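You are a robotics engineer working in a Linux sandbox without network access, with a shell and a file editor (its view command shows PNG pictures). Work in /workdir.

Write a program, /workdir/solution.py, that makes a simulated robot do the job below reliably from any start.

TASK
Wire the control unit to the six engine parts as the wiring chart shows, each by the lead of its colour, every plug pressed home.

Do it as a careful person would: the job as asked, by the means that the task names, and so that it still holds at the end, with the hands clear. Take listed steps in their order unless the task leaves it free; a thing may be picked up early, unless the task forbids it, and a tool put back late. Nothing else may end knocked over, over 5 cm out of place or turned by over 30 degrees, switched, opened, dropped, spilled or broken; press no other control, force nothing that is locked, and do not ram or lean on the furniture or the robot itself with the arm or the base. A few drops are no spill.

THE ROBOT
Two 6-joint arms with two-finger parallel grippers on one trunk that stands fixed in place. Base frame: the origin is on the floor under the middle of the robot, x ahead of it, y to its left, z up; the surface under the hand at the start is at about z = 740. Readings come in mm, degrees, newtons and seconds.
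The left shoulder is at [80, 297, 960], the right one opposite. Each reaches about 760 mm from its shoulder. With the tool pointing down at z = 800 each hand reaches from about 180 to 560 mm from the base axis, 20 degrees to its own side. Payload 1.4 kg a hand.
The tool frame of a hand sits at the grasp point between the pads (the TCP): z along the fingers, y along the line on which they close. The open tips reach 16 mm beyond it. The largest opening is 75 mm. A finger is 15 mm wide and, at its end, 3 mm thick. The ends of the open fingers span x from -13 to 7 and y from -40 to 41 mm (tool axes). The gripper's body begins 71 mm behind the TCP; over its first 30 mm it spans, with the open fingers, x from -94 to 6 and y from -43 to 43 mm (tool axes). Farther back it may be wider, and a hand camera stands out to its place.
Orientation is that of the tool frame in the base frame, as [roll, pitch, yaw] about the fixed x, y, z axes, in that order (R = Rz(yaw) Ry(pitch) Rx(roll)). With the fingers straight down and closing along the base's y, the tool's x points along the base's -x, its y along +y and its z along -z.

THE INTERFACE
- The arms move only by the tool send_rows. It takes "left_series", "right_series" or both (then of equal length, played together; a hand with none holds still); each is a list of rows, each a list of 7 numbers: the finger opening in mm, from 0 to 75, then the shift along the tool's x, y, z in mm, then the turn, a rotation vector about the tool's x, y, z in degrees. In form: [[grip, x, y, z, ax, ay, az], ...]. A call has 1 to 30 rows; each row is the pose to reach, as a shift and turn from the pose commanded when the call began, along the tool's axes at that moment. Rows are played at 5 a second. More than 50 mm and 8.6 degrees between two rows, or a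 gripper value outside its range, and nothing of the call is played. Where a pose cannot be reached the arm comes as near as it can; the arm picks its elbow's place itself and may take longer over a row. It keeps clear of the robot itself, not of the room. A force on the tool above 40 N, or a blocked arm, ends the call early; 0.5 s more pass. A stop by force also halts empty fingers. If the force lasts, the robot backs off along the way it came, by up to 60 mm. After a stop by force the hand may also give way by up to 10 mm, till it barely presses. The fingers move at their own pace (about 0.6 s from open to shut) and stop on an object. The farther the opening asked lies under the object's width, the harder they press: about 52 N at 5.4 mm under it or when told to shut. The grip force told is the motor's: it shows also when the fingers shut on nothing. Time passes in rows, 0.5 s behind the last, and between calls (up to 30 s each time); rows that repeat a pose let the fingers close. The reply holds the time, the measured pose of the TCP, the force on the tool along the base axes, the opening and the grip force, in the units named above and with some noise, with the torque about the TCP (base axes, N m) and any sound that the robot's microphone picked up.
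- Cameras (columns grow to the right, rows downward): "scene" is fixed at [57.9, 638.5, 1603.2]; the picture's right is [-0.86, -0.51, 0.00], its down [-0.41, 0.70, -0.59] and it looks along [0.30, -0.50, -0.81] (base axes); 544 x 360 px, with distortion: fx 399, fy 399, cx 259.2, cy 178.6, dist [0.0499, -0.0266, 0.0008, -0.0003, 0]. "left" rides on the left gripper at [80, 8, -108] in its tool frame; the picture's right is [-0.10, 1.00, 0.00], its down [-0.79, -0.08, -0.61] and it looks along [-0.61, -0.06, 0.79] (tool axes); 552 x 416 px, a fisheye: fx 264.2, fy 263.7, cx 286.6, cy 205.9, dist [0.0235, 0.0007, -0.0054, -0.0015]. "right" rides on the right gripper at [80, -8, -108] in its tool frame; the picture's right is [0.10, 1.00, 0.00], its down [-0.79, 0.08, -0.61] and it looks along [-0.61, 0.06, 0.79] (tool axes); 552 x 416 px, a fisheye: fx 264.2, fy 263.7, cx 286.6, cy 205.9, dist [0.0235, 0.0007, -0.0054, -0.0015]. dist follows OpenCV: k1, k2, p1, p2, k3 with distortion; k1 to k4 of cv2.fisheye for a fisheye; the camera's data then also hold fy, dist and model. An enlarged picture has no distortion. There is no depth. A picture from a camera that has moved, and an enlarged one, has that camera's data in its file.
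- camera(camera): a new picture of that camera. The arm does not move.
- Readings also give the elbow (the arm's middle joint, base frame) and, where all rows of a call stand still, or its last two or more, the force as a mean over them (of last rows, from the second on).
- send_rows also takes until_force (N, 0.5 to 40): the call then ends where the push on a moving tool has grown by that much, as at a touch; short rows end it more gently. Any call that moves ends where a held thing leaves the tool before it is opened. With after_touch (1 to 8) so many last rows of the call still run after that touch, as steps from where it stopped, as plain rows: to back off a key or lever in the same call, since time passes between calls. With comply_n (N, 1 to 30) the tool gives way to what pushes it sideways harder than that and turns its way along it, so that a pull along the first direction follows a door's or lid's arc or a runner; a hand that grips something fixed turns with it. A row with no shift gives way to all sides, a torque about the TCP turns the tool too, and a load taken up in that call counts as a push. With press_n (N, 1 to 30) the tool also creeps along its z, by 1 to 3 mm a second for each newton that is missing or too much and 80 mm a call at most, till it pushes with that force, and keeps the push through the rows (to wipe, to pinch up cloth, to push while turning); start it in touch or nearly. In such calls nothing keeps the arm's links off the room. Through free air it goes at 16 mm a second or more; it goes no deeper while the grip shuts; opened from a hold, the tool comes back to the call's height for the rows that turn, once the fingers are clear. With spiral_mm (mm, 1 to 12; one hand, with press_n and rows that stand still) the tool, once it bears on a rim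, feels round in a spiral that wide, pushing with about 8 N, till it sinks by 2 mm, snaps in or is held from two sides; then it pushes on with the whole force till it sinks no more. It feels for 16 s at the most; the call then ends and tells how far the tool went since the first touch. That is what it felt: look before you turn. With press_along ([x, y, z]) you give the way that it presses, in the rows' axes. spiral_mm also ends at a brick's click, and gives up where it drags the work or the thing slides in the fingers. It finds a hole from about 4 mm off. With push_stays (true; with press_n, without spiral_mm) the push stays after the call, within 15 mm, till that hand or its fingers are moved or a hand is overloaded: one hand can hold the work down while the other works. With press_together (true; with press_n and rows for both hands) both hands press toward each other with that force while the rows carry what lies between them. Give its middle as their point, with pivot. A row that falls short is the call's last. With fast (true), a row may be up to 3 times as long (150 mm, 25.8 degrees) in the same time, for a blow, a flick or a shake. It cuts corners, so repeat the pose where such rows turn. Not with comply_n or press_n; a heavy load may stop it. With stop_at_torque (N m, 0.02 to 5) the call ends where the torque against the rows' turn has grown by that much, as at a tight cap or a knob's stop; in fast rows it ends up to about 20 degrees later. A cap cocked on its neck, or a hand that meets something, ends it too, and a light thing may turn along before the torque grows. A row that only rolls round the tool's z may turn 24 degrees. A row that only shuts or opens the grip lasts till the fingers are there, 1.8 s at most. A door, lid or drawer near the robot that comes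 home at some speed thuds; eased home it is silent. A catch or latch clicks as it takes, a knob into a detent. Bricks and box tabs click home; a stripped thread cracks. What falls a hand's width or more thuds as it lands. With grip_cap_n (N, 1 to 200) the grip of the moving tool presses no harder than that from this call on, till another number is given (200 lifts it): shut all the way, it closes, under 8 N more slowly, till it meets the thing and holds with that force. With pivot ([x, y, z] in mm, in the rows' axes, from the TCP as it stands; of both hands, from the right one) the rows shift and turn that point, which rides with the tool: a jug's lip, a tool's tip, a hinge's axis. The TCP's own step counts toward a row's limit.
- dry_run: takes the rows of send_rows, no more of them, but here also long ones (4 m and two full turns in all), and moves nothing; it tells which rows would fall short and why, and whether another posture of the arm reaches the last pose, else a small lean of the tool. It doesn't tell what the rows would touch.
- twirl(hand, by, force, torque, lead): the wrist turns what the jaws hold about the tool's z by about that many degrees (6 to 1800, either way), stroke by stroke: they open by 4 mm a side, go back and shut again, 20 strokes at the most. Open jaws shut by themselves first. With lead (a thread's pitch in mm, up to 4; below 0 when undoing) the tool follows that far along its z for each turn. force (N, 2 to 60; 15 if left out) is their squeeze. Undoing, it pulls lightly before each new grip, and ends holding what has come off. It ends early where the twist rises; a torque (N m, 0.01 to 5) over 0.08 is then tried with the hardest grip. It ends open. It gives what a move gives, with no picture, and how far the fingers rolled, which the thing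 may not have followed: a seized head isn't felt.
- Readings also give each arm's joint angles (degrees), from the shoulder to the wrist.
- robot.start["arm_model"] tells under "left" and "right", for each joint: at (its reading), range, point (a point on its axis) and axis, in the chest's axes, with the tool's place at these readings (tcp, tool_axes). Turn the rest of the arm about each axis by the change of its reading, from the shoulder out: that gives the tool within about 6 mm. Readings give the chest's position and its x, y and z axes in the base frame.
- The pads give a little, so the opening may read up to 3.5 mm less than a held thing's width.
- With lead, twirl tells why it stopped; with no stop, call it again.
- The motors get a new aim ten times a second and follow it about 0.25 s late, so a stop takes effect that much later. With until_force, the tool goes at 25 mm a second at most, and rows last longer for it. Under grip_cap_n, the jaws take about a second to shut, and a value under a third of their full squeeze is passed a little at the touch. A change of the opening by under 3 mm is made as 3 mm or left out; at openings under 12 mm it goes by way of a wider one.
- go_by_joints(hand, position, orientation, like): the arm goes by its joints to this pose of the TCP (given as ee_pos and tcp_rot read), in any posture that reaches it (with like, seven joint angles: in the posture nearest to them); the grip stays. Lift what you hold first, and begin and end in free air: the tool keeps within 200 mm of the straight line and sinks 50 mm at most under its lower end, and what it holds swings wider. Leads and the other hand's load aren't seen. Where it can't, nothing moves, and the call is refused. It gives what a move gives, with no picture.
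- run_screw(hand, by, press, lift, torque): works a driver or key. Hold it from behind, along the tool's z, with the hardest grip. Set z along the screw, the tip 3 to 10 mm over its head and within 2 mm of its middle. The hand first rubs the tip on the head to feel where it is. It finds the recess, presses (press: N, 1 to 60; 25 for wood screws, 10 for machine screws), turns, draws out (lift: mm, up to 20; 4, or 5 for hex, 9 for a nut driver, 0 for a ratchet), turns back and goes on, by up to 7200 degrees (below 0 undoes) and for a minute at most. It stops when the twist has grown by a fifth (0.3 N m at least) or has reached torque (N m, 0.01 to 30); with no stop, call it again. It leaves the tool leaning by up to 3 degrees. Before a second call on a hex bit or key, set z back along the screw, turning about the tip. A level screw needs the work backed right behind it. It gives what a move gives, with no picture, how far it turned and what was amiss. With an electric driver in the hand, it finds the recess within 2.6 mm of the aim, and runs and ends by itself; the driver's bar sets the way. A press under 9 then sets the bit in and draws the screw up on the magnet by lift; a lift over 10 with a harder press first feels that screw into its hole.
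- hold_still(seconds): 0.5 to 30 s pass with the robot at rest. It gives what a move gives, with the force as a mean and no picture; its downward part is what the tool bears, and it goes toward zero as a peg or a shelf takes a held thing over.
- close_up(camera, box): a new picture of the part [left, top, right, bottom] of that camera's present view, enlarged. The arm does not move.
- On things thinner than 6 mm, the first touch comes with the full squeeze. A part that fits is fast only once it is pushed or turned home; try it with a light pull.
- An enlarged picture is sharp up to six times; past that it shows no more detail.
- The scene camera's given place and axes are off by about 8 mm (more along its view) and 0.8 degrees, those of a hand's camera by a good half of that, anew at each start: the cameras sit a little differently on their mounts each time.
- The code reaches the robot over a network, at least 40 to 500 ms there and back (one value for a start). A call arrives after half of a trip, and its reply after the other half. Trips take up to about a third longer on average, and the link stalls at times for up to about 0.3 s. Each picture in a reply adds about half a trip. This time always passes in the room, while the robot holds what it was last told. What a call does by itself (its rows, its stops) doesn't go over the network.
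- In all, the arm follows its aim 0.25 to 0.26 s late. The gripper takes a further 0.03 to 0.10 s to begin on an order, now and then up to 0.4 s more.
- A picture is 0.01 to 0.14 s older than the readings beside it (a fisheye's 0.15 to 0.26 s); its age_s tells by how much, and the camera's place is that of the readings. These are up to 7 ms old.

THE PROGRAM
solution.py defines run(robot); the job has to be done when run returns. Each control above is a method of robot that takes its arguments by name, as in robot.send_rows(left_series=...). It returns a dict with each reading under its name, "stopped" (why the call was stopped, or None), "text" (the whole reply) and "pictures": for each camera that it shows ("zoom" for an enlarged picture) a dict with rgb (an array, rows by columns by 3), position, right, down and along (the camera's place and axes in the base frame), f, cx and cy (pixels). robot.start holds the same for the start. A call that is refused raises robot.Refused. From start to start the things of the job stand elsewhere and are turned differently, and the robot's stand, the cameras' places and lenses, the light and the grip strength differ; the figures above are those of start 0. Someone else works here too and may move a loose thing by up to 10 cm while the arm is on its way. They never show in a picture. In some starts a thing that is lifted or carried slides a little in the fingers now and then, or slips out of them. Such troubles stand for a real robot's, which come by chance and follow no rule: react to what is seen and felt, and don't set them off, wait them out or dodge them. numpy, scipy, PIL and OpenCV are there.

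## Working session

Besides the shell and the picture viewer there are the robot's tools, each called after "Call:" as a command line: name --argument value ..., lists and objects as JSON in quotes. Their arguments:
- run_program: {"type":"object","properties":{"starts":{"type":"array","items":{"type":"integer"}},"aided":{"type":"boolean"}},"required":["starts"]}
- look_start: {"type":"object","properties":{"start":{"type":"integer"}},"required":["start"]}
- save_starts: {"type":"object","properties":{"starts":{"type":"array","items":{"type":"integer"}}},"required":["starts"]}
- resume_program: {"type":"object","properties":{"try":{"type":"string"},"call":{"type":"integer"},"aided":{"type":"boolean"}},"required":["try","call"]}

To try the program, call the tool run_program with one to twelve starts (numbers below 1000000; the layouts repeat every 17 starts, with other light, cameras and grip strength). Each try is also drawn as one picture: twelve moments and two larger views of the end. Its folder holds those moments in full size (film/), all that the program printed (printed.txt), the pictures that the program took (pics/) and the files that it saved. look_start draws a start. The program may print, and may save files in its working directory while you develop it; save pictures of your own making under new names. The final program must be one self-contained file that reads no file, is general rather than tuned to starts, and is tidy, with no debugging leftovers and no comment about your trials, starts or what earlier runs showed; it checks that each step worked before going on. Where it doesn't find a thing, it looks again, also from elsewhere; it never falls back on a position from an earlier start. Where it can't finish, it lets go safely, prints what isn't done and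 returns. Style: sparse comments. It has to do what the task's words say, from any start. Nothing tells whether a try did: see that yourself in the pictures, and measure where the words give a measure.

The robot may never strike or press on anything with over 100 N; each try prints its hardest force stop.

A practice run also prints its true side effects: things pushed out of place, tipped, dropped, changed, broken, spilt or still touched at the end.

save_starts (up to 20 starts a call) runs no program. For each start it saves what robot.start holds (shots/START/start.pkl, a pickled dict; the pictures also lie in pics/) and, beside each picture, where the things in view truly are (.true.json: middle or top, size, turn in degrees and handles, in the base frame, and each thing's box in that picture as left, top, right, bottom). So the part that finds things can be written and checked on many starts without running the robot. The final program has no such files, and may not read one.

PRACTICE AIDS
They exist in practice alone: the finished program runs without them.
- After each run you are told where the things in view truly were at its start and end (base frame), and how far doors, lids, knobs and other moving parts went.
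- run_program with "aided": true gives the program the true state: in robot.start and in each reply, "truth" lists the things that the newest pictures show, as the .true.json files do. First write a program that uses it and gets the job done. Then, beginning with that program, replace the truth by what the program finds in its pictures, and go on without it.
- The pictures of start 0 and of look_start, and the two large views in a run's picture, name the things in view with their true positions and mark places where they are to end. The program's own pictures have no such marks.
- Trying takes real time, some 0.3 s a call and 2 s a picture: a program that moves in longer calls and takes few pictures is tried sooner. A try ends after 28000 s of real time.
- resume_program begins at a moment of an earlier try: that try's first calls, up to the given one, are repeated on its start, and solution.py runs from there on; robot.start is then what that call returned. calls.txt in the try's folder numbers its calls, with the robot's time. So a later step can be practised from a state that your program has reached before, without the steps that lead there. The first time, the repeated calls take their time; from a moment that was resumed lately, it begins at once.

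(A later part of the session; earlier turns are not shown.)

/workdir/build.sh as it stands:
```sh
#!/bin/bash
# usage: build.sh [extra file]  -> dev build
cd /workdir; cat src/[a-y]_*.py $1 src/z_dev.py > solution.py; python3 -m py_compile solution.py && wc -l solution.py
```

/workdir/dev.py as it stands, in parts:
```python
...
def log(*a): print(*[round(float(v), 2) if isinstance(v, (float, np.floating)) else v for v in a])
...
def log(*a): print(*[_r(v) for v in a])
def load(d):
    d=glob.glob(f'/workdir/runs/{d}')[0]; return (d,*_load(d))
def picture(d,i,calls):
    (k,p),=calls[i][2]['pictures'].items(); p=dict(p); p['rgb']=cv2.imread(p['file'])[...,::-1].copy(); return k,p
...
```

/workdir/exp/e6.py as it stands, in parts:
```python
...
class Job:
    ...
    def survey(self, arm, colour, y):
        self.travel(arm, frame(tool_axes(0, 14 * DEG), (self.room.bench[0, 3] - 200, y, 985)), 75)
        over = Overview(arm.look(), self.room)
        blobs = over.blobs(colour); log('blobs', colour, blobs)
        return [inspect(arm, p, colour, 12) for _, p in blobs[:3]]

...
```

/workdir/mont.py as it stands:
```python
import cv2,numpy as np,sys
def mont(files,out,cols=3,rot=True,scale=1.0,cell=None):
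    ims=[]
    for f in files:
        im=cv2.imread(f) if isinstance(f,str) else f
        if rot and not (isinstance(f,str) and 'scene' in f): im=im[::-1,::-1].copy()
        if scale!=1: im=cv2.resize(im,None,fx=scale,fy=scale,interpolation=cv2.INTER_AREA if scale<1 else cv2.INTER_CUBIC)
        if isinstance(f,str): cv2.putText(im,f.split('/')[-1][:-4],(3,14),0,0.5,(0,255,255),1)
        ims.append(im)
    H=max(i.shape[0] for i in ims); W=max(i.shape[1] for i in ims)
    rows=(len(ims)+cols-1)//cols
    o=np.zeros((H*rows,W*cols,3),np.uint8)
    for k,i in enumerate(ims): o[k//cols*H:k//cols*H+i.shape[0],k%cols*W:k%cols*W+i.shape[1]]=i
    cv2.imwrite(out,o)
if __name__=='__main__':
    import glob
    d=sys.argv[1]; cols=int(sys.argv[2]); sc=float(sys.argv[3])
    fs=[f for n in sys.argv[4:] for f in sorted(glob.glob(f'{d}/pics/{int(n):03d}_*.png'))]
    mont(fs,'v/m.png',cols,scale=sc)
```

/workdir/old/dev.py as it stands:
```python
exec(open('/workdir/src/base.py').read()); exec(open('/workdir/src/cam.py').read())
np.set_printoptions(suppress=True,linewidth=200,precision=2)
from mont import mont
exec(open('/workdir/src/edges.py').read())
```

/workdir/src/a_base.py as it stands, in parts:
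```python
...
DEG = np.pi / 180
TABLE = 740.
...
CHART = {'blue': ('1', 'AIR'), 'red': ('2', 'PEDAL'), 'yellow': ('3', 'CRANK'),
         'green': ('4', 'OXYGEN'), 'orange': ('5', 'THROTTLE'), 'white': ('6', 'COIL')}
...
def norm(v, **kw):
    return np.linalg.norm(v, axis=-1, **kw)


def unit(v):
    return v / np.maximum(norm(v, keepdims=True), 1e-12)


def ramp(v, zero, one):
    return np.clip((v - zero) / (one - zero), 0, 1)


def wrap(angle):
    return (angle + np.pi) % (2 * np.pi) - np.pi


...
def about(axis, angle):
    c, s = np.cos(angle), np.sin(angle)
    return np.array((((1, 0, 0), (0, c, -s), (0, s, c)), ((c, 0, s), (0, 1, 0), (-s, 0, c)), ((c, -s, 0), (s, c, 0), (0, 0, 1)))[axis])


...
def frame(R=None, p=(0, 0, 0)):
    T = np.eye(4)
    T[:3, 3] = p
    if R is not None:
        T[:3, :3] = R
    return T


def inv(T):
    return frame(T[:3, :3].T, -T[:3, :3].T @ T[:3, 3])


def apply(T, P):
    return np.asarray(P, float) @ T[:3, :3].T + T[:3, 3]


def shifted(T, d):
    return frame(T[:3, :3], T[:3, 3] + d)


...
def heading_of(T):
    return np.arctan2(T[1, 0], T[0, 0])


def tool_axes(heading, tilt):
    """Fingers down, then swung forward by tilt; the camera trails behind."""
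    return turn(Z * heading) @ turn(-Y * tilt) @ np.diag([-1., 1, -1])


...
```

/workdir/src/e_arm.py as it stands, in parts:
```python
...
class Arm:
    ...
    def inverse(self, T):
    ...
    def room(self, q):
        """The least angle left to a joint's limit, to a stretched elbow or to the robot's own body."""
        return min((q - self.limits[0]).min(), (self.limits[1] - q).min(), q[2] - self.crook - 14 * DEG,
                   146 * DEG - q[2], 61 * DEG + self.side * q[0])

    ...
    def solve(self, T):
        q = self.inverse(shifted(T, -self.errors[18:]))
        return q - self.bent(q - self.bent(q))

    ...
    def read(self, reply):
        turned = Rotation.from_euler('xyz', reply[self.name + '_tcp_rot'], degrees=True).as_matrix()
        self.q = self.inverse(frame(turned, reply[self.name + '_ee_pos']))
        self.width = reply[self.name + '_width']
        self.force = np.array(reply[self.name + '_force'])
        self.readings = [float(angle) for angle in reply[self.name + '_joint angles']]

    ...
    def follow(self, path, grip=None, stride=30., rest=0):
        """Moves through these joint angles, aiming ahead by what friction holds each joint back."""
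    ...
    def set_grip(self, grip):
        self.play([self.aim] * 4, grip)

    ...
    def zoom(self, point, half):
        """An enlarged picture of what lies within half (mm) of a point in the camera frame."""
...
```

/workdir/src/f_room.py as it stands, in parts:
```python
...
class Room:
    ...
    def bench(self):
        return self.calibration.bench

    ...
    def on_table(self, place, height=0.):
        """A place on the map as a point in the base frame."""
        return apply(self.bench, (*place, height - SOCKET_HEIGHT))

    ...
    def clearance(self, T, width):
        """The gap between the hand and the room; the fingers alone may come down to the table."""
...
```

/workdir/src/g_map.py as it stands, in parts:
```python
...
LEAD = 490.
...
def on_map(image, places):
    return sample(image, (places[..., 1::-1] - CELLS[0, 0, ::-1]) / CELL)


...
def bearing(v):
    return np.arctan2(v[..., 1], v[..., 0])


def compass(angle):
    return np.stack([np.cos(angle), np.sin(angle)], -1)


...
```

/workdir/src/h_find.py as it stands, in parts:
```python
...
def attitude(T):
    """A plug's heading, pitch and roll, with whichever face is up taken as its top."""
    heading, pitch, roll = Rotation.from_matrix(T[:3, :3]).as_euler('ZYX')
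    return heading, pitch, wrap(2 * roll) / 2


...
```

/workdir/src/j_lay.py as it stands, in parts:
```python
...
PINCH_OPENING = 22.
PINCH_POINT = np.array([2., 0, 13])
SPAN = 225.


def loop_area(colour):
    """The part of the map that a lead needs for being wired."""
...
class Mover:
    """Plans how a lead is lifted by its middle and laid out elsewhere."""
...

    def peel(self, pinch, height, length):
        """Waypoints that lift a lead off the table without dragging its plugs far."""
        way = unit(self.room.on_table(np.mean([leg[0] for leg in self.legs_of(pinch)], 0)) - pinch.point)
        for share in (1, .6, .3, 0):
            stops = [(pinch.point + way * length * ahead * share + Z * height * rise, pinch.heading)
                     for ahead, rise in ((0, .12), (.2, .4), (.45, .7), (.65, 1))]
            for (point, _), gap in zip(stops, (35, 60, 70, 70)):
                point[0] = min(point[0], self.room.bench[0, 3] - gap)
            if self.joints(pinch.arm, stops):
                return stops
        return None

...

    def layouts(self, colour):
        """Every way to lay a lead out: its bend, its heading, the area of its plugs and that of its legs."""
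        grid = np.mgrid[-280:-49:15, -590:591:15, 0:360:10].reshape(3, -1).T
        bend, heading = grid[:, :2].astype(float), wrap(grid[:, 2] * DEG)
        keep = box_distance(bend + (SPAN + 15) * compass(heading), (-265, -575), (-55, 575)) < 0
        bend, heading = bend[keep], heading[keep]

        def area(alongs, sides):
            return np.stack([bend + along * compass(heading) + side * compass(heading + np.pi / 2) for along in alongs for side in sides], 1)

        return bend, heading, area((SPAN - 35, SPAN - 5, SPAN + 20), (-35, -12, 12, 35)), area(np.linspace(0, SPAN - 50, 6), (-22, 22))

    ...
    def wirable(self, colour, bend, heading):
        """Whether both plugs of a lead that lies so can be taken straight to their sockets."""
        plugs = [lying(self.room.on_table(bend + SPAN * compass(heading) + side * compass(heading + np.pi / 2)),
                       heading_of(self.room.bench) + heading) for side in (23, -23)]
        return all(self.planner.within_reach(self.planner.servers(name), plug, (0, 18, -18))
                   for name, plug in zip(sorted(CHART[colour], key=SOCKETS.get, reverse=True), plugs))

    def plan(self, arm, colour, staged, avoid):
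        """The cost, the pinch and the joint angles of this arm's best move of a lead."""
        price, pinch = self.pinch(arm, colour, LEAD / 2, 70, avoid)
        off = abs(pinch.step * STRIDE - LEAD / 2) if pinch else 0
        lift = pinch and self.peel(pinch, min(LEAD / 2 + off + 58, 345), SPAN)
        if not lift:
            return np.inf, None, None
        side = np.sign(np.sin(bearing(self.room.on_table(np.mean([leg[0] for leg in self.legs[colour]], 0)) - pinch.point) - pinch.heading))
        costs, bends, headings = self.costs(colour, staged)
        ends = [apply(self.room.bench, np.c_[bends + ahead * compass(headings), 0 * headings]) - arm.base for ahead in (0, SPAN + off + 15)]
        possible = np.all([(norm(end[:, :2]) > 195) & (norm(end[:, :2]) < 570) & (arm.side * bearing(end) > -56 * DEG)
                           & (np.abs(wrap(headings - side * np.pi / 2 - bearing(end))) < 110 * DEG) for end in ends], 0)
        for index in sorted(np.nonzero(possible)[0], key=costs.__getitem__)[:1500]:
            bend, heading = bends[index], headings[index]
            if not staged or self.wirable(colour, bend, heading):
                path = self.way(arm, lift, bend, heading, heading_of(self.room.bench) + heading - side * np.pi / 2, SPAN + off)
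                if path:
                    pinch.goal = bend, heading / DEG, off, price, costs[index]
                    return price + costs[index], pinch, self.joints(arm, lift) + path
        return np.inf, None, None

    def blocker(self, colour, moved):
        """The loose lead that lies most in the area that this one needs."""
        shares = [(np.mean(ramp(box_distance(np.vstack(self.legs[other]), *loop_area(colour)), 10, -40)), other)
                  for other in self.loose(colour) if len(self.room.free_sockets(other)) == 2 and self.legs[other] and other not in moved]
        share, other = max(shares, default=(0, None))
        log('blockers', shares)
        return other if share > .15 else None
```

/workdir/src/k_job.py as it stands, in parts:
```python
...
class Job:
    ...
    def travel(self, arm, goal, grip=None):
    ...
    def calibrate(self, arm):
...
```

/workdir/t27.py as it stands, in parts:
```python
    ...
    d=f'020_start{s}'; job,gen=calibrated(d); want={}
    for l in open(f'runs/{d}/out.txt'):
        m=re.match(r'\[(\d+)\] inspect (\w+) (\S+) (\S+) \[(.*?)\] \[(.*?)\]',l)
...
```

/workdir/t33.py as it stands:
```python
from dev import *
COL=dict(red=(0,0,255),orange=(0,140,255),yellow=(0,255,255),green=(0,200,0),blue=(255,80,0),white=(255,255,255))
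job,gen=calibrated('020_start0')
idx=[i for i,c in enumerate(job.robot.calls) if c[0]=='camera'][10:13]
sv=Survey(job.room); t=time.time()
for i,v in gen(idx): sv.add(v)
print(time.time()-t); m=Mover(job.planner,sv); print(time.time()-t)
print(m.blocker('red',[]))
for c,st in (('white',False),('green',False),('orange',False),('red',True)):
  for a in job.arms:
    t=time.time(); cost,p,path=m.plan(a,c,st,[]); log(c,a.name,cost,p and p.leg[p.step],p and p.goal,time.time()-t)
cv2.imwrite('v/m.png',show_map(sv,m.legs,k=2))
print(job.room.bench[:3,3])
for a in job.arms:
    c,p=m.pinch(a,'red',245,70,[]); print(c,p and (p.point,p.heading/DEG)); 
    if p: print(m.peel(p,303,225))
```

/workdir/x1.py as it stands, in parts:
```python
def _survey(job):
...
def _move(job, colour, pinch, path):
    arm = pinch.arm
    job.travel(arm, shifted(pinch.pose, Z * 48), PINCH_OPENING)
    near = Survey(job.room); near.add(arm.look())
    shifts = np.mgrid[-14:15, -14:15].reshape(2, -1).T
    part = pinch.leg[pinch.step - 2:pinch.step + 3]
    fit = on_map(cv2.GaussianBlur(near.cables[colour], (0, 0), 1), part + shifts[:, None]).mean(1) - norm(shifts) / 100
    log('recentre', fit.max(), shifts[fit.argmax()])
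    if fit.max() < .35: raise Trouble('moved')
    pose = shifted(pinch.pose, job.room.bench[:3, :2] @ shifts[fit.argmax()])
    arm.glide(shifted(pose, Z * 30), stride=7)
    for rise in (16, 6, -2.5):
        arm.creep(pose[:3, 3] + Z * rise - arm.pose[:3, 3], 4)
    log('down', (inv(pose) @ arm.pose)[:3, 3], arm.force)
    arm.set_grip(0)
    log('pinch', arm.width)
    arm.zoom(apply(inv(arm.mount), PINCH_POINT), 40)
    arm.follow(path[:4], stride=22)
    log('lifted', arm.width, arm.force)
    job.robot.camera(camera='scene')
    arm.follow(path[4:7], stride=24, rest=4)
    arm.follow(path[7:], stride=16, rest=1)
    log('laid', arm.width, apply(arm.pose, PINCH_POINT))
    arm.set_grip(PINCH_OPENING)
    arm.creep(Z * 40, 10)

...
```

View /workdir/v/m.png

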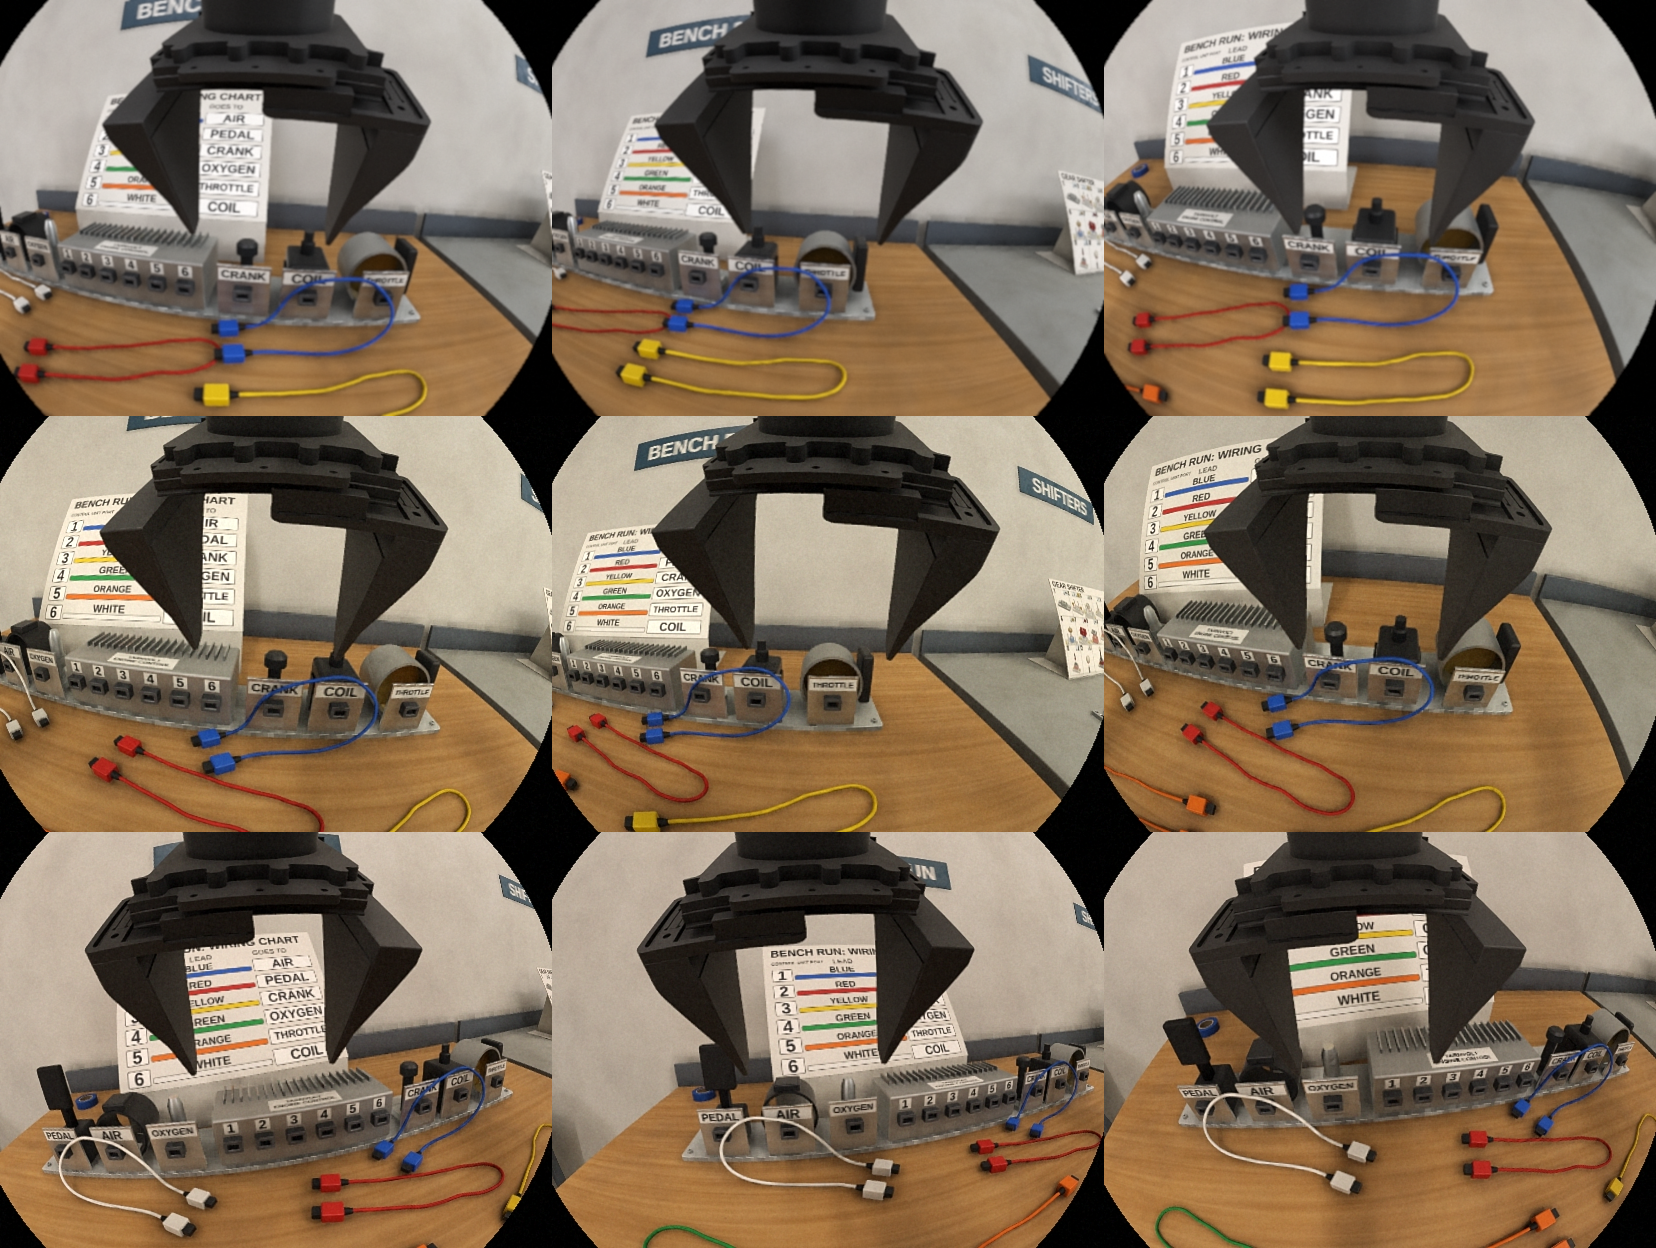

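```bash
cd /workdir && python3 - <<'E'
p='src/j_lay.py'; s=open(p).read()
a=s.index('    def peel'); b=s.index('    def layouts')
s=s[:a]+'''    def aloft(self, arm, point, heading, roll):
        """Joint angles that hold a cable at a point, with the tool rolled about it as nearly so far as reach allows."""
        for lean, tilt in sorted(ATTITUDES, key=lambda attitude: abs(attitude[0] - roll) + .7 * abs(attitude[1] - 5 * DEG)):
            R = about(2, heading) @ about(0, lean) @ tool_axes(0, tilt)
            T = frame(R, point - R @ PINCH_POINT)
            if arm.room(arm.inverse(shifted(T, -arm.errors[18:])) - arm.errors[:6]) > 7 * DEG and self.room.clearance(T, PINCH_OPENING) > 8:
                return arm.solve(T), abs(lean - roll)
        return None, np.inf

    def joints(self, arm, stops):
        path = []
        for stop in stops:
            path.append(self.aloft(arm, *stop)[0])
            if path[-1] is None:
                return None
        return path

    def peel(self, pinch, way, height):
        """Stops that lift a lead off the table without dragging its plugs far."""
        for share in (1, .6, .3, 0):
            stops = [(pinch.point + way * SPAN * ahead * share + Z * height * rise, pinch.heading, 0)
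                     for ahead, rise in ((0, .12), (.2, .4), (.45, .7), (.65, 1))]
            for stop, gap in zip(stops, (35, 60, 70, 70)):
                stop[0][0] = min(stop[0][0], self.room.bench[0, 3] - gap)
            if self.joints(pinch.arm, stops):
                return stops
        return None

    def way(self, arm, lift, end, heading, side, length):
        """Joint angles from the lifted lead on: across, then down and backward so that it lies straight.

        The tool rolls with the hanging legs, or they would twist and the plugs land on edge; also tells how far it falls short of that."""
        (top, first, _), heading = lift[-1], heading_of(self.room.bench) + heading
        end, way, last = self.room.on_table(end), np.r_[compass(heading), 0], heading - side * np.pi / 2
        down = [(end + way * ahead + Z * rise, last, -side * droop * DEG * DROOP) for ahead, rise, droop in
                ((length + 15, top[2] - TABLE, 50), (length + 15, length + 40, 60), (.75 * length, .72 * length, 50),
                 (.2 * length, .25 * length, 30), (0, 12, 0))]
        q, short = self.aloft(arm, *down[1])
        if q is None:
            return None, short
        twists = wrap(np.subtract((first, last), [bearing(point - arm.base) for point in (top, down[0][0])]))
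        across = [top + (down[0][0] - top) * share for share in (1 / 3, 2 / 3)]
        across = [(point, bearing(point - arm.base) + np.interp(k, (-1, 2), twists), down[0][2] * k / 2) for k, point in enumerate(across)]
        return self.joints(arm, across + down), short

'''+s[b:]
a=s.index('        lift = pinch and'); b=s.index('    def blocker')
s=s[:a]+'''        toward = pinch and unit(self.room.on_table(np.mean([leg[0] for leg in self.legs[colour]], 0)) - pinch.point)
        lift = pinch and self.peel(pinch, toward, min(LEAD / 2 + off + 58, 370))
        best = np.inf, None, None
        if not lift:
            return best
        side = np.sign(np.sin(bearing(toward) - pinch.heading))
        costs, bends, headings = self.costs(colour, staged)
        ends = [apply(self.room.bench, np.c_[bends + ahead * compass(headings), 0 * headings]) - arm.base for ahead in (0, SPAN + off + 15)]
        possible = np.all([(norm(end[:, :2]) > 195) & (norm(end[:, :2]) < 570) & (arm.side * bearing(end) > -56 * DEG)
                           & (np.abs(wrap(headings - side * np.pi / 2 - bearing(end))) < 110 * DEG) for end in ends], 0)
        for index in sorted(np.nonzero(possible)[0], key=costs.__getitem__)[:600]:
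            cost, bend, heading = price + costs[index], bends[index], headings[index]
            if cost < best[0] and (not staged or self.wirable(colour, bend, heading)):
                path, short = self.way(arm, lift, bend, heading, side, SPAN + off)
                cost += 2 * ramp(short, 15 * DEG, 60 * DEG) * DROOP
                if path and cost < best[0]:
                    pinch.goal = bend, heading / DEG, off, price, costs[index], short / DEG
                    best = cost, pinch, self.joints(arm, lift) + path
        return best

'''+s[b:]
s=s.replace("SPAN = 225.\n","SPAN = 225.\nDROOP = 1\nATTITUDES = np.mgrid[-60:61:10, -45:56:10].reshape(2, -1).T * DEG\n")
open(p,'w').write(s)
s=open('x1.py').read()
s=s[:s.index('def run')].replace("    arm.zoom(apply(inv(arm.mount), PINCH_POINT), 40)\n","").replace("    job.robot.camera(camera='scene')\n","")
s=s.replace("    arm.set_grip(0)\n","    if CAP: job.robot.send_rows(**{arm.name + '_series': [[0] * 7] * 8}, grip_cap_n=CAP)\n    arm.set_grip(0)\n")
s=s.replace("    arm.follow(path[7:], stride=16, rest=1)\n","    arm.follow(path[7:8], stride=16, rest=3)\n    arm.follow(path[8:], stride=16, rest=1)\n")
s=s.replace("    arm.set_grip(PINCH_OPENING)\n","    if CAP: job.robot.send_rows(**{arm.name + '_series': [[22] + [0] * 6] * 2}, grip_cap_n=200)\n    arm.set_grip(PINCH_OPENING)\n")
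s+='''
def _costs(self, colour, staged):
    bend, heading, plugs, legs = self.layouts(colour)
    gaps = self.survey.gaps(set(CHART) - {colour})
    cost = 20 * ramp(on_map(gaps, np.concatenate([plugs, legs], 1)), 25, 5).mean(1) + 1.5 * RNG.random(len(bend)) + 3 * ramp(np.abs(heading), 80 * DEG, 100 * DEG) + 3 * ramp(np.abs(bend[:, 1]), 450, 520)
    return cost, bend, heading
Mover.costs = _costs
def run(robot):
    global RNG, DROOP, CAP
    RNG = np.random.default_rng(int(robot.start['right_ee_pos'][0] * 10))
    job = Job(robot)
    for arm in job.arms[::-1]: job.calibrate(arm)
    for n, colour in enumerate(['white', 'yellow', 'green', 'blue', 'yellow', 'green', 'blue', 'white', 'yellow']):
        DROOP, CAP = ((0, 0), (1, 0), (0, 4))[(n + int(robot.start['right_ee_pos'][0])) % 3]
        mover = Mover(job.planner, _survey(job))
        cost, pinch, path = min([mover.plan(arm, colour, False, []) for arm in job.arms], key=lambda plan: plan[0])
        if pinch is None: log('PLAN none', colour); continue
        log('PLAN', colour, DROOP, CAP, pinch.arm.name, pinch.goal)
        try: _move(job, colour, pinch, path)
        except Trouble as t:
            log('TROUBLE', t); pinch.arm.set_grip(30); continue
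        arm = pinch.arm
        mid = job.room.on_table(pinch.goal[0] + SPAN * compass(pinch.goal[1] * DEG))
        az = bearing(mid - arm.base); r = np.clip(norm((mid - arm.base)[:2]) - 90, 220, 440)
        job.travel(arm, frame(tool_axes(az, 14 * DEG), (*(arm.base[:2] + r * compass(az)), 920)), 75)
        log('RESULT', colour, DROOP, CAP, pinch.goal[2], pinch.goal[5])
        arm.zoom(apply(inv(arm.pose @ arm.mount), mid), 100)
'''
open('x2.py','w').write(s)
E
python3 t33.py 2>&1 | grep -E "left|right|Error|line" | cut -c1-200; ./build.sh x2.py
```

```text
white left 2.99 [-137.22  382.93] ([-250.  565.] -40.0 0.0 0.0 2.99 0.0) 0.28
white right inf None None 0.14
green left 1.79 [-262.34  412.34] ([-190.  550.] -100.0 0.0 0.0 1.79 0.0) 1.63
green right inf None None 0.14
orange left 5.88 [-175.12  154.91] ([-265.  550.] -30.0 55.0 2.75 3.13 0.0) 0.25
orange right inf None None 0.14
red left 3.93 [ -24.96 -188.49] ([-85. 280.] 100.0 5.0 1.27 2.67 10.0) 5.64
red right 8.5 [ -24.96 -188.49] ([-235. -200.] 50.0 5.0 1.27 5.23 90.0) 1.59
1863 solution.py
```

Call:
run_program --starts '[0,5,3,8]'

```text
start 0: the program ran to its end; ended at 650 s after 276 calls; force stops 0; side effects: none; picture: runs/022_start0/film.png
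truly, at the start (base frame, mm): blue lead middle [372.0, -159.0, 743.0]; blue plug middle [356.0, -31.0, 747.0], turned -3.0 degrees; blue plug middle [402.0, -33.0, 747.0], turned -3.0 degrees; red lead middle [444.0, 46.0, 743.0]; red plug middle [372.0, 155.0, 747.0], turned 23.0 degrees; red plug middle [414.0, 173.0, 747.0], turned 23.0 degrees; yellow lead middle [289.0, -153.0, 743.0]; yellow plug middle [265.0, -25.0, 747.0], turned 0.0 degrees; yellow plug middle [311.0, -25.0, 747.0], turned 0.0 degrees; green lead middle [248.0, 459.0, 743.0]; green plug middle [246.0, 329.0, 747.0], turned -171.0 degrees; green plug middle [291.0, 336.0, 747.0], turned -171.0 degrees; orange lead middle [279.0, 235.0, 743.0]; orange plug middle [258.0, 128.0, 747.0], turned 170.0 degrees; orange plug middle [304.0, 120.0, 747.0], turned 170.0 degrees; white lead middle [377.0, 429.0, 743.0]
truly, at the end (base frame, mm): blue lead middle [390.0, -228.0, 746.0]; blue plug middle [399.0, -95.0, 747.0], turned -18.0 degrees; blue plug middle [470.0, -122.0, 747.0], turned -19.0 degrees; red lead middle [444.0, 46.0, 743.0]; red plug middle [372.0, 155.0, 747.0], turned 23.0 degrees; red plug middle [414.0, 173.0, 747.0], turned 23.0 degrees; yellow lead middle [319.0, -122.0, 745.0]; yellow plug middle [304.0, 14.0, 747.0], turned -10.0 degrees; yellow plug middle [387.0, -10.0, 747.0], turned -12.0 degrees; green lead middle [254.0, 547.0, 748.0]; green plug middle [324.0, 644.0, 747.0], turned -15.0 degrees; green plug middle [270.0, 687.0, 747.0], turned -15.0 degrees; orange lead middle [279.0, 236.0, 743.0]; orange plug middle [258.0, 128.0, 747.0], turned 170.0 degrees; orange plug middle [304.0, 120.0, 747.0], turned 170.0 degrees; white lead middle [307.0, 449.0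, 747.0]

start 5: the program ran to its end; ended at 620 s after 273 calls; force stops 0; side effects: none; picture: runs/022_start5/film.png
truly, at the start (base frame, mm): blue lead middle [352.0, -324.0, 743.0]; blue plug middle [392.0, -201.0, 747.0], turned -27.0 degrees; blue plug middle [433.0, -222.0, 747.0], turned -27.0 degrees; red lead middle [408.0, -74.0, 743.0]; red plug middle [332.0, 32.0, 747.0], turned 26.0 degrees; red plug middle [373.0, 52.0, 747.0], turned 26.0 degrees; yellow lead middle [267.0, -322.0, 743.0]; yellow plug middle [264.0, -191.0, 747.0], turned -4.0 degrees; yellow plug middle [307.0, -200.0, 747.0], turned -14.0 degrees; green lead middle [260.0, 375.0, 743.0]; green plug middle [262.0, 245.0, 747.0], turned -169.0 degrees; green plug middle [307.0, 253.0, 747.0], turned -169.0 degrees; orange lead middle [304.0, 16.0, 743.0]; orange plug middle [299.0, -107.0, 747.0], turned 174.0 degrees; orange plug middle [345.0, -112.0, 747.0], turned 174.0 degrees; white lead middle [456.0, 274.0, 743.0]
truly, at the end (base frame, mm): blue lead middle [390.0, -345.0, 744.0]; blue plug middle [434.0, -223.0, 747.0], turned -31.0 degrees; blue plug middle [466.0, -241.0, 747.0], turned -25.0 degrees; red lead middle [409.0, -74.0, 743.0]; red plug middle [332.0, 32.0, 747.0], turned 26.0 degrees; red plug middle [373.0, 52.0, 747.0], turned 26.0 degrees; yellow lead middle [295.0, -342.0, 746.0]; yellow plug middle [342.0, -215.0, 747.0], turned -33.0 degrees; yellow plug middle [396.0, -262.0, 747.0], turned -31.0 degrees; green lead middle [275.0, 450.0, 746.0]; green plug middle [349.0, 552.0, 747.0], turned -13.0 degrees; green plug middle [266.0, 592.0, 747.0], turned -10.0 degrees; orange lead middle [304.0, 16.0, 743.0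]; orange plug middle [299.0, -107.0, 747.0], turned 174.0 degrees; orange plug middle [345.0, -112.0, 747.0], turned 174.0 degrees; white lead middle [375.0, 370.0, 743.0]

start 3: the program ran to its end; ended at 566 s after 275 calls; force stops 0; side effects: none; picture: runs/022_start3/film.png
truly, at the start (base frame, mm): blue lead middle [426.0, -199.0, 743.0]; blue plug middle [422.0, -68.0, 747.0], turned -3.0 degrees; blue plug middle [459.0, -76.0, 747.0], turned -9.0 degrees; red lead middle [429.0, 94.0, 743.0]; red plug middle [411.0, 222.0, 747.0], turned -2.0 degrees; red plug middle [457.0, 221.0, 747.0], turned -2.0 degrees; yellow lead middle [359.0, -187.0, 744.0]; yellow plug middle [319.0, -60.0, 747.0], turned 11.0 degrees; yellow plug middle [363.0, -60.0, 747.0], turned 12.0 degrees; green lead middle [332.0, 506.0, 743.0]; green plug middle [305.0, 379.0, 747.0], turned 178.0 degrees; green plug middle [351.0, 377.0, 747.0], turned 178.0 degrees; orange lead middle [284.0, 277.0, 743.0]; orange plug middle [310.0, 150.0, 747.0], turned -158.0 degrees; orange plug middle [353.0, 167.0, 747.0], turned -158.0 degrees; white lead middle [383.0, 439.0, 743.0]
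truly, at the end (base frame, mm): blue lead middle [455.0, -210.0, 744.0]; blue plug middle [506.0, -98.0, 747.0], turned -33.0 degrees; blue plug middle [484.0, -87.0, 748.0], turned -8.0 degrees; red lead middle [429.0, 94.0, 743.0]; red plug middle [411.0, 222.0, 747.0], turned -2.0 degrees; red plug middle [457.0, 221.0, 747.0], turned -2.0 degrees; yellow lead middle [326.0, -227.0, 749.0]; yellow plug middle [363.0, -94.0, 747.0], turned -31.0 degrees; yellow plug middle [433.0, -154.0, 747.0], turned -33.0 degrees; green lead middle [301.0, 587.0, 750.0]; green plug middle [413.0, 668.0, 747.0], turned -39.0 degrees; green plug middle [342.0, 705.0, 747.0], turned -42.0 degrees; orange lead middle [284.0, 277.0, 743.0]; orange plug middle [310.0, 150.0, 747.0], turned -158.0 degrees; orange plug middle [353.0, 167.0, 747.0], turned -158.0 degrees; white lead middle [326.0, 461.0, 749.0]

start 8: the program ran to its end; ended at 471 s after 225 calls; force stops 0; side effects: none; picture: runs/022_start8/film.png
truly, at the start (base frame, mm): blue lead middle [406.0, -219.0, 743.0]; blue plug middle [414.0, -89.0, 747.0], turned -14.0 degrees; blue plug middle [459.0, -100.0, 747.0], turned -14.0 degrees; red lead middle [338.0, 121.0, 743.0]; red plug middle [374.0, 246.0, 747.0], turned -25.0 degrees; red plug middle [416.0, 225.0, 747.0], turned -27.0 degrees; yellow lead middle [269.0, -250.0, 743.0]; yellow plug middle [256.0, -121.0, 747.0], turned -5.0 degrees; yellow plug middle [302.0, -124.0, 747.0], turned -5.0 degrees; green lead middle [230.0, 474.0, 743.0]; green plug middle [244.0, 344.0, 747.0], turned -164.0 degrees; green plug middle [288.0, 357.0, 747.0], turned -164.0 degrees; orange lead middle [334.0, 134.0, 743.0]; orange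 plug middle [262.0, 27.0, 747.0], turned 160.0 degrees; orange plug middle [304.0, 6.0, 747.0], turned 156.0 degrees; white lead middle [465.0, 481.0, 743.0]
truly, at the end (base frame, mm): blue lead middle [421.0, -226.0, 743.0]; blue plug middle [453.0, -102.0, 747.0], turned -25.0 degrees; blue plug middle [481.0, -112.0, 747.0], turned -17.0 degrees; red lead middle [338.0, 121.0, 743.0]; red plug middle [374.0, 246.0, 747.0], turned -25.0 degrees; red plug middle [416.0, 225.0, 747.0], turned -27.0 degrees; yellow lead middle [269.0, -250.0, 743.0]; yellow plug middle [256.0, -121.0, 747.0], turned -5.0 degrees; yellow plug middle [302.0, -124.0, 747.0], turned -5.0 degrees; green lead middle [244.0, 193.0, 747.0]; green plug middle [300.0, 314.0, 747.0], turned -10.0 degrees; green plug middle [222.0, 323.0, 747.0], turned -7.0 degrees; orange lead middle [334.0, 134.0, 743.0]; orange plug middle [262.0, 27.0, 747.0], turned 160.0 degrees; orange plug middle [304.0, 6.0, 747.0], turned 156.0 degrees; white lead middle [304.0, 550.0, 747.0]
```

```bash
cd /workdir; grep -hE "TROUBLE|none|cpu" runs/022_*/out.txt; grep -hE "pinch|laid" runs/022_*/out.txt | awk '{printf "%s%s ", substr($2,1,1),$3}'; cat > t36.py <<'E'
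from dev import *
import re
G={}
for d in sorted(glob.glob('runs/022_*')):
    _,start,calls=load(d[5:])
    for l in open(d+'/out.txt'):
        if 'RESULT' in l:
            w=l.split(); i=int(w[0][1:-1]); im=cv2.resize(picture(d,i,calls)[1]['rgb'][::-1,::-1,::-1],(235,235),interpolation=cv2.INTER_AREA)
            cv2.putText(im,d[14:]+' '+' '.join(w[3:]),(3,14),0,.5,(0,255,255),1); G.setdefault((w[3],w[4]),[]).append(im)
ims=[]
for k,v in sorted(G.items()): ims+=v+[v[0]*0]*(-len(v)%6)
mont(ims,'v/m.png',6,rot=False)
E
python3 t36.py
```

```text
[276] cpu 36.83
[275] cpu 36.61
[273] cpu 36.82
[65] PLAN none yellow
[131] PLAN none yellow
[225] PLAN none yellow
[225] cpu 35.55
p3.4 l3.4 p16.4 l0.0 p3.4 l3.4 p3.1 l2.2 p19.8 l0.9 p2.8 l2.5 p2.8 l2.8 p5.3 l4.0 p2.5 l2.5 p2.9 l2.5 p5.9 l4.0 p2.9 l2.9 p3.2 l3.0 p16.7 l0.0 p1.4 l1.6 p3.1 l2.9 p3.8 l3.8 p2.6 l2.6 p2.3 l1.1 p14.1 l0.0 p3.0 l2.7 p3.0 l3.0 p10.3 l0.0 p2.7 l2.7 p3.4 l3.0 p3.4 l3.8 p3.0 l3.0 p2.6 l2.2 p3.0 l3.0 p3.0 l3.0 p3.3 l3.3 p3.0 l3.0 p10.0 l4.1 
```

View /workdir/v/m.png

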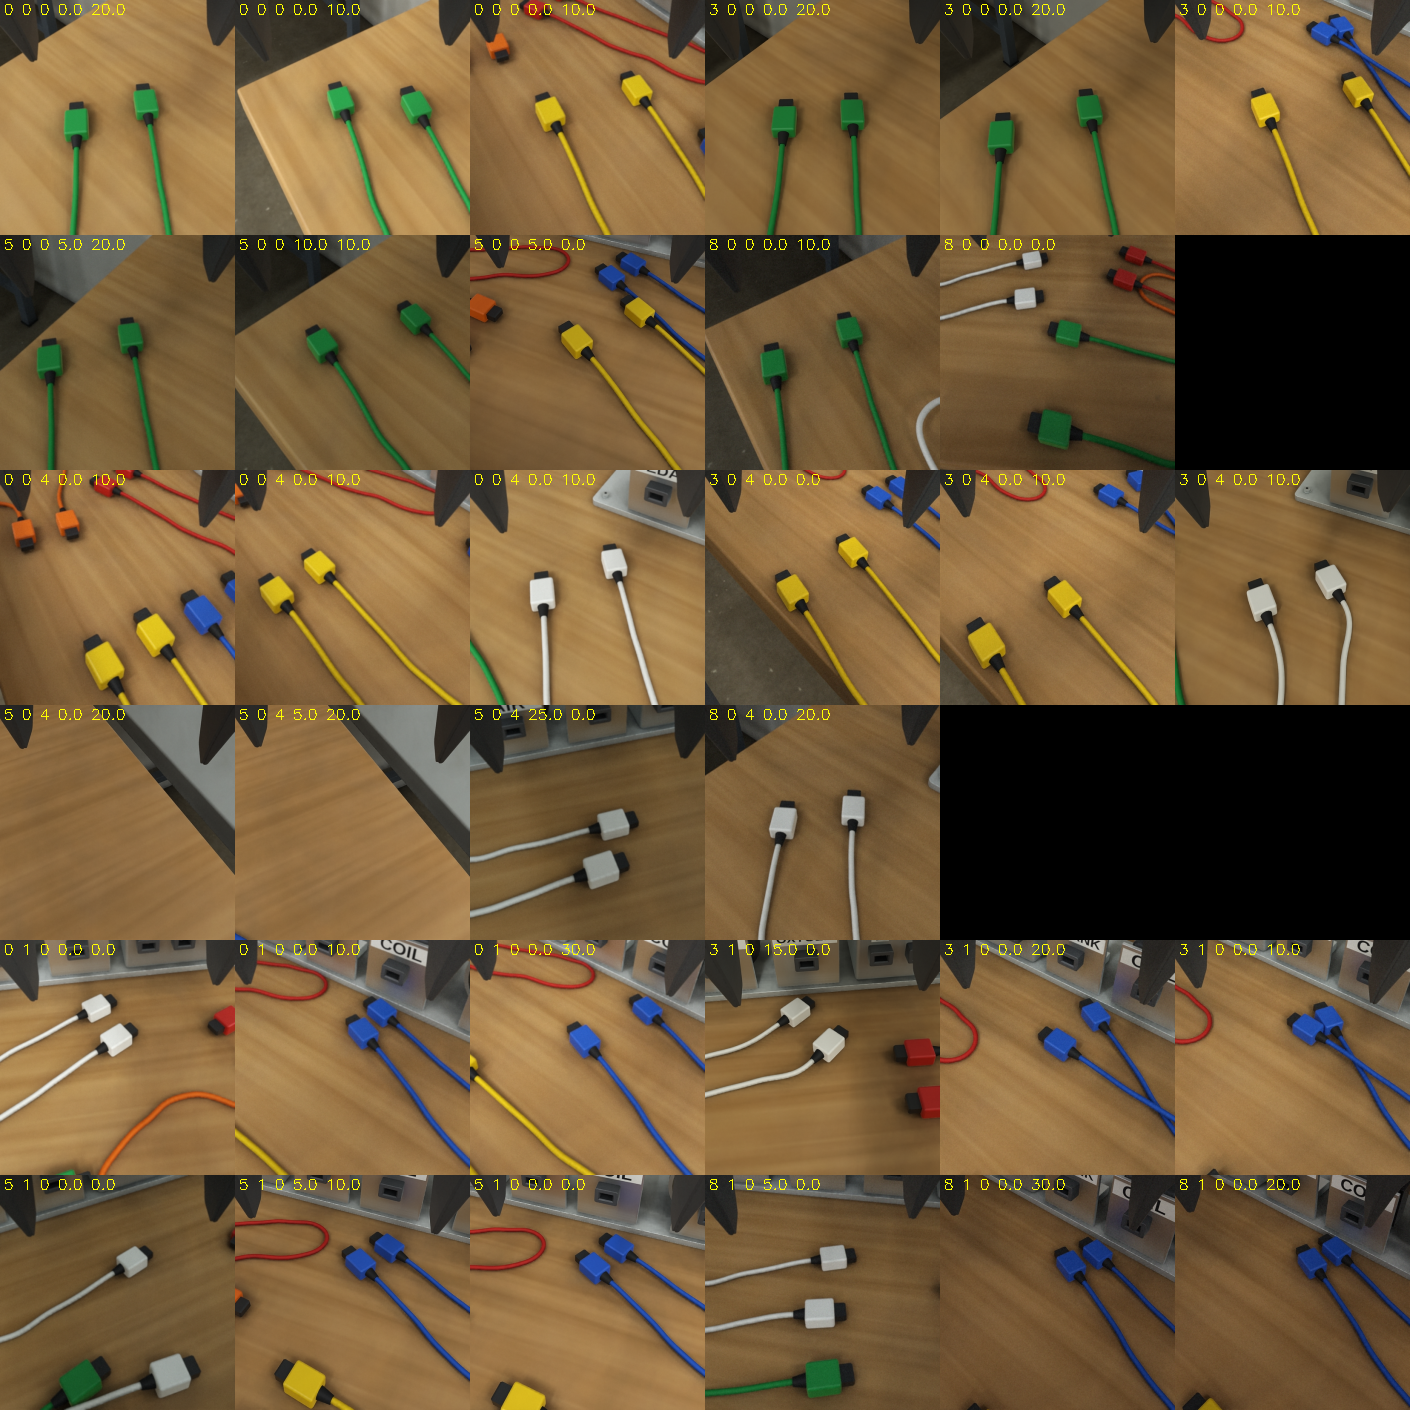

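```bash
cd /workdir && cat > ins.py <<'E'
import sys,glob,re
for d in sorted(glob.glob('runs/'+sys.argv[1]+'*')):
    L=open(d+'/out.txt').read().split('\n'); plan=''
    for i,l in enumerate(L):
        if 'PLAN' in l: plan=' '.join(re.sub(r'\[[^\]]*\]','',l).split()[1:])
        if ' touch ' in l:
            f=lambda l:'('+' '.join('%.1f'%float(x) for x in re.findall(r'\[([^\]]*)\]',l)[1].split())+')'
            pre=[x for x in L[:i] if ' nose ' in x][-1]; out=[f(pre),'ang',' '.join('%.0f'%float(x) for x in re.findall(r'\[([^\]]*)\]',pre)[2].split()),'t',f(l)]
            for x in L[i+1:i+40]:
                if 'PLAN' in x or ' touch ' in x: break
                if ' nose ' in x and len(out)<12: out.append(f(x))
                if ' press ' in x and 'stop' not in x: out.append('P'+x.split()[2][:2]+('s' if 'snap' in x else ''))
                if 'SEATED' in x or 'TROUBLE' in x: out.append(x.split()[1]); break
            w=plan.split(); print(d[14:],l.split()[0],w[0],w[2][0],w[-2],*out)
E
python3 ins.py 020 | cut -c1-190
```

```text
0 [66] white l 6 (-3.3 0.1 0.1) ang 0 -1 0 t (1.1 1.0 -0.1) P5 (2.9 1.2 -3.5) P3 (-31.3 -0.4 2.1) (-22.3 -0.6 0.0) (-13.2 0.5 -0.9) (-3.2 -0.6 0.5)
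0 [82] white l 6 (-3.2 -0.6 0.5) ang -0 -0 -0 t (0.8 -0.2 0.2) P5 (4.4 0.3 -1.1) P22s (12.8 -0.3 -1.3) SEATED
0 [122] white r COIL (-4.3 0.1 -0.7) ang 1 -0 0 t (1.0 0.1 0.1) P5 (3.8 -0.3 1.5) P22 (6.4 2.1 -0.9) P28s (14.3 4.7 -1.0) SEATED
0 [201] red l 2 (-3.3 0.3 0.1) ang -1 -0 0 t (1.0 0.4 0.0) P5s (4.3 -0.4 -1.1) P22s (13.2 -0.5 -1.1) SEATED
0 [244] red l PEDAL (-3.8 0.2 0.6) ang -0 -1 -0 t (2.0 -0.3 -0.7) P5s (5.7 -1.1 -1.2) P22s (13.5 0.4 -1.1) SEATED
0 [347] blue l AIR (-4.0 -0.0 -0.2) ang -1 -0 1 t (2.4 0.3 0.4) P5s (4.1 -0.1 -1.1) P22s (12.3 -0.6 -1.3) SEATED
0 [405] yellow r CRANK (-3.4 -0.6 0.4) ang -0 -0 -0 t (1.3 0.8 0.1) P5s (4.5 -0.5 2.1) P22 (4.7 2.4 0.3) P28 (-3.0 -5.9 -2.2)
1 [91] blue l 1 (-4.2 -1.0 -1.1) ang 0 0 -0 t (0.4 -0.6 0.1) P5 (2.9 0.1 1.0) P22 (3.5 0.0 -2.9) P28s (13.0 -0.4 -1.3) SEATED
1 [136] blue l AIR (-3.1 -0.0 -0.0) ang -0 -1 0 t (2.0 0.2 -0.0) P5s (3.8 -0.5 1.0) P22 (4.5 0.4 -1.5) P28s (13.6 -1.5 -1.5) SEATED
1 [215] red l PEDAL (-4.5 -0.7 0.7) ang -0 -0 -0 t (1.6 1.4 -0.6) P5s (5.2 -0.7 -0.6) P22s (13.9 -1.9 -0.6) SEATED
1 [332] yellow r CRANK (-3.2 0.0 -0.3) ang -0 -1 -0 t (1.8 -0.9 -1.2) P5 (5.0 -1.2 -1.3) P22s (13.6 -0.0 -1.6) SEATED
1 [454] green l 4 (-3.3 1.2 -0.1) ang 1 -3 2 t (-1.0 0.5 0.4) P5s (0.8 0.6 0.3) P22s (8.0 0.7 0.3) SEATED
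1 [536] orange l 5 (-3.8 0.1 -0.3) ang 0 -1 -0 t (2.9 0.8 -1.4) P5s (5.6 0.5 -1.5) P22s (14.4 -0.5 -1.5) SEATED
1 [629] white l 6 (-4.5 -0.0 -0.2) ang 0 -1 -0 t (0.2 0.9 0.3) P5s (3.9 0.9 1.5) P22 (1.4 1.0 -1.9) P28s (13.1 -0.2 -1.8) SEATED
2 [155] yellow r CRANK (-3.1 0.7 1.2) ang -0 -0 0 t (0.7 -0.2 -0.8) P5 (5.7 -1.5 -1.3) P22s (13.6 1.1 -1.5) SEATED
2 [250] red l 2 (-2.6 0.4 -0.2) ang -0 0 -0 t (1.9 -0.4 0.0) P5 (3.2 -0.5 1.3) P22 (3.0 -0.4 -3.9) P28 (-11.6 2.8 -3.0)
3 [117] blue l 1 (-4.0 -0.5 -0.5) ang -1 0 -0 t (1.9 -0.8 0.1) P5 (3.8 -0.2 -0.9) P22s (11.5 -0.6 -0.9) SEATED
3 [162] blue l AIR (-3.2 1.7 -0.5) ang -0 0 0 t (0.4 0.1 -0.9) P5s (3.1 -1.4 -0.8) P22s (11.2 0.1 -0.9) SEATED
3 [205] red l PEDAL (-3.8 1.1 0.5) ang -0 -0 0 t (1.1 -0.4 -0.5) P5s (3.6 -1.8 -0.8) P22s (11.7 0.2 -0.9) SEATED
3 [249] red l 2 (-3.7 -0.9 -0.3) ang -0 -0 0 t (1.5 -0.0 -0.6) P5s (3.9 0.2 -0.8) P22s (11.8 -0.5 -0.8) SEATED
3 [292] white l 6 (-4.0 -1.0 0.9) ang -0 0 0 t (1.3 -0.9 -0.5) P5s (3.4 -0.6 -0.7) P22s (11.6 -0.4 -0.9) SEATED
3 [351] yellow r CRANK (-5.0 0.2 -0.5) ang -0 -0 -0 t (1.1 1.1 0.5) P5 (2.9 0.8 1.1) P22 (2.5 -1.6 -6.4) P28 (-8.7 -6.6 -8.9)
5 [69] white l 6 (-3.3 -0.8 -0.6) ang -0 -3 0 t (1.1 1.4 -0.8) P5 (5.6 2.7 -0.4) P3 (-34.2 2.4 -0.1) (-22.9 -1.0 0.1) (-11.0 -0.6 0.8) (-5.0 0.0 -1.0)
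5 [85] white l 6 (-5.0 0.0 -1.0) ang 0 0 0 t (1.7 -1.7 0.5) P5 (4.8 -1.1 1.4) P22 (4.8 -1.8 0.9) P28 (5.0 -1.1 -1.4)
8 [67] white l 6 (-4.1 -0.2 0.4) ang 1 -2 -0 t (1.1 -0.6 -0.3) P5 (4.0 -0.1 -1.4) P22s (12.0 -0.5 -1.9) SEATED
8 [106] white l COIL (-3.5 0.4 0.1) ang 0 -0 -0 t (1.6 0.1 -0.2) P5s (5.6 2.2 -7.8) P3s TROUBLE
8 [159] white l COIL (-4.2 0.2 0.3) ang -0 -1 1 t (2.1 -1.3 -0.7) P5s (5.7 0.8 -0.9) P22s (9.1 -1.2 -8.9) SEATED
8 [233] blue l 1 (-3.6 -1.1 0.2) ang -1 -1 0 t (0.6 -0.3 -0.3) P5s (4.2 -1.4 -1.0) P22s (13.1 -0.3 -1.1) SEATED
8 [274] blue l AIR (-4.4 0.4 -0.5) ang -0 0 0 t (1.1 0.2 -0.3) P5s (4.5 -0.7 -1.1) P22s (12.7 0.3 -1.2) SEATED
8 [319] red l PEDAL (-4.6 -0.2 -0.2) ang -0 0 -0 t (0.7 -0.1 -0.7) P5s (3.4 -0.3 0.9) P22 (3.5 0.4 -3.5) P28s (12.5 -0.6 -1.6) SEATED
8 [408] orange l 5 (-4.0 -0.1 -0.5) ang -0 -0 0 t (1.3 -0.1 0.5) P5s (3.9 -1.5 1.5) P22 (4.9 -1.2 -0.5) P28s (14.7 -0.2 -2.0) SEATED
8 [460] yellow r CRANK (-3.7 0.6 -0.6) ang 0 0 0 t (0.8 0.1 0.5) P5 (4.4 -1.6 -1.1) P22s (11.1 1.7 -0.8) SEATED
8 [629] green l 4 (-4.9 -2.0 -1.5) ang -0 0 -0 t (-0.6 -2.1 -2.0) P5s (-0.9 -1.9 -3.2) P3s (-33.0 0.0 6.9) (-25.2 1.4 -2.0) (-9.9 -2.5 2.3) (-4.5 -0.7 -0.5)
8 [645] green l 4 (-4.5 -0.7 -0.5) ang -1 -6 0 t (-0.5 -0.3 -2.0) P5s (1.0 -0.2 -2.6) P3s (-29.9 0.5 1.5) (-22.6 1.1 -2.7) (-12.7 -1.4 2.0) (-2.5 -0.3 2.4) TROUBLE
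```

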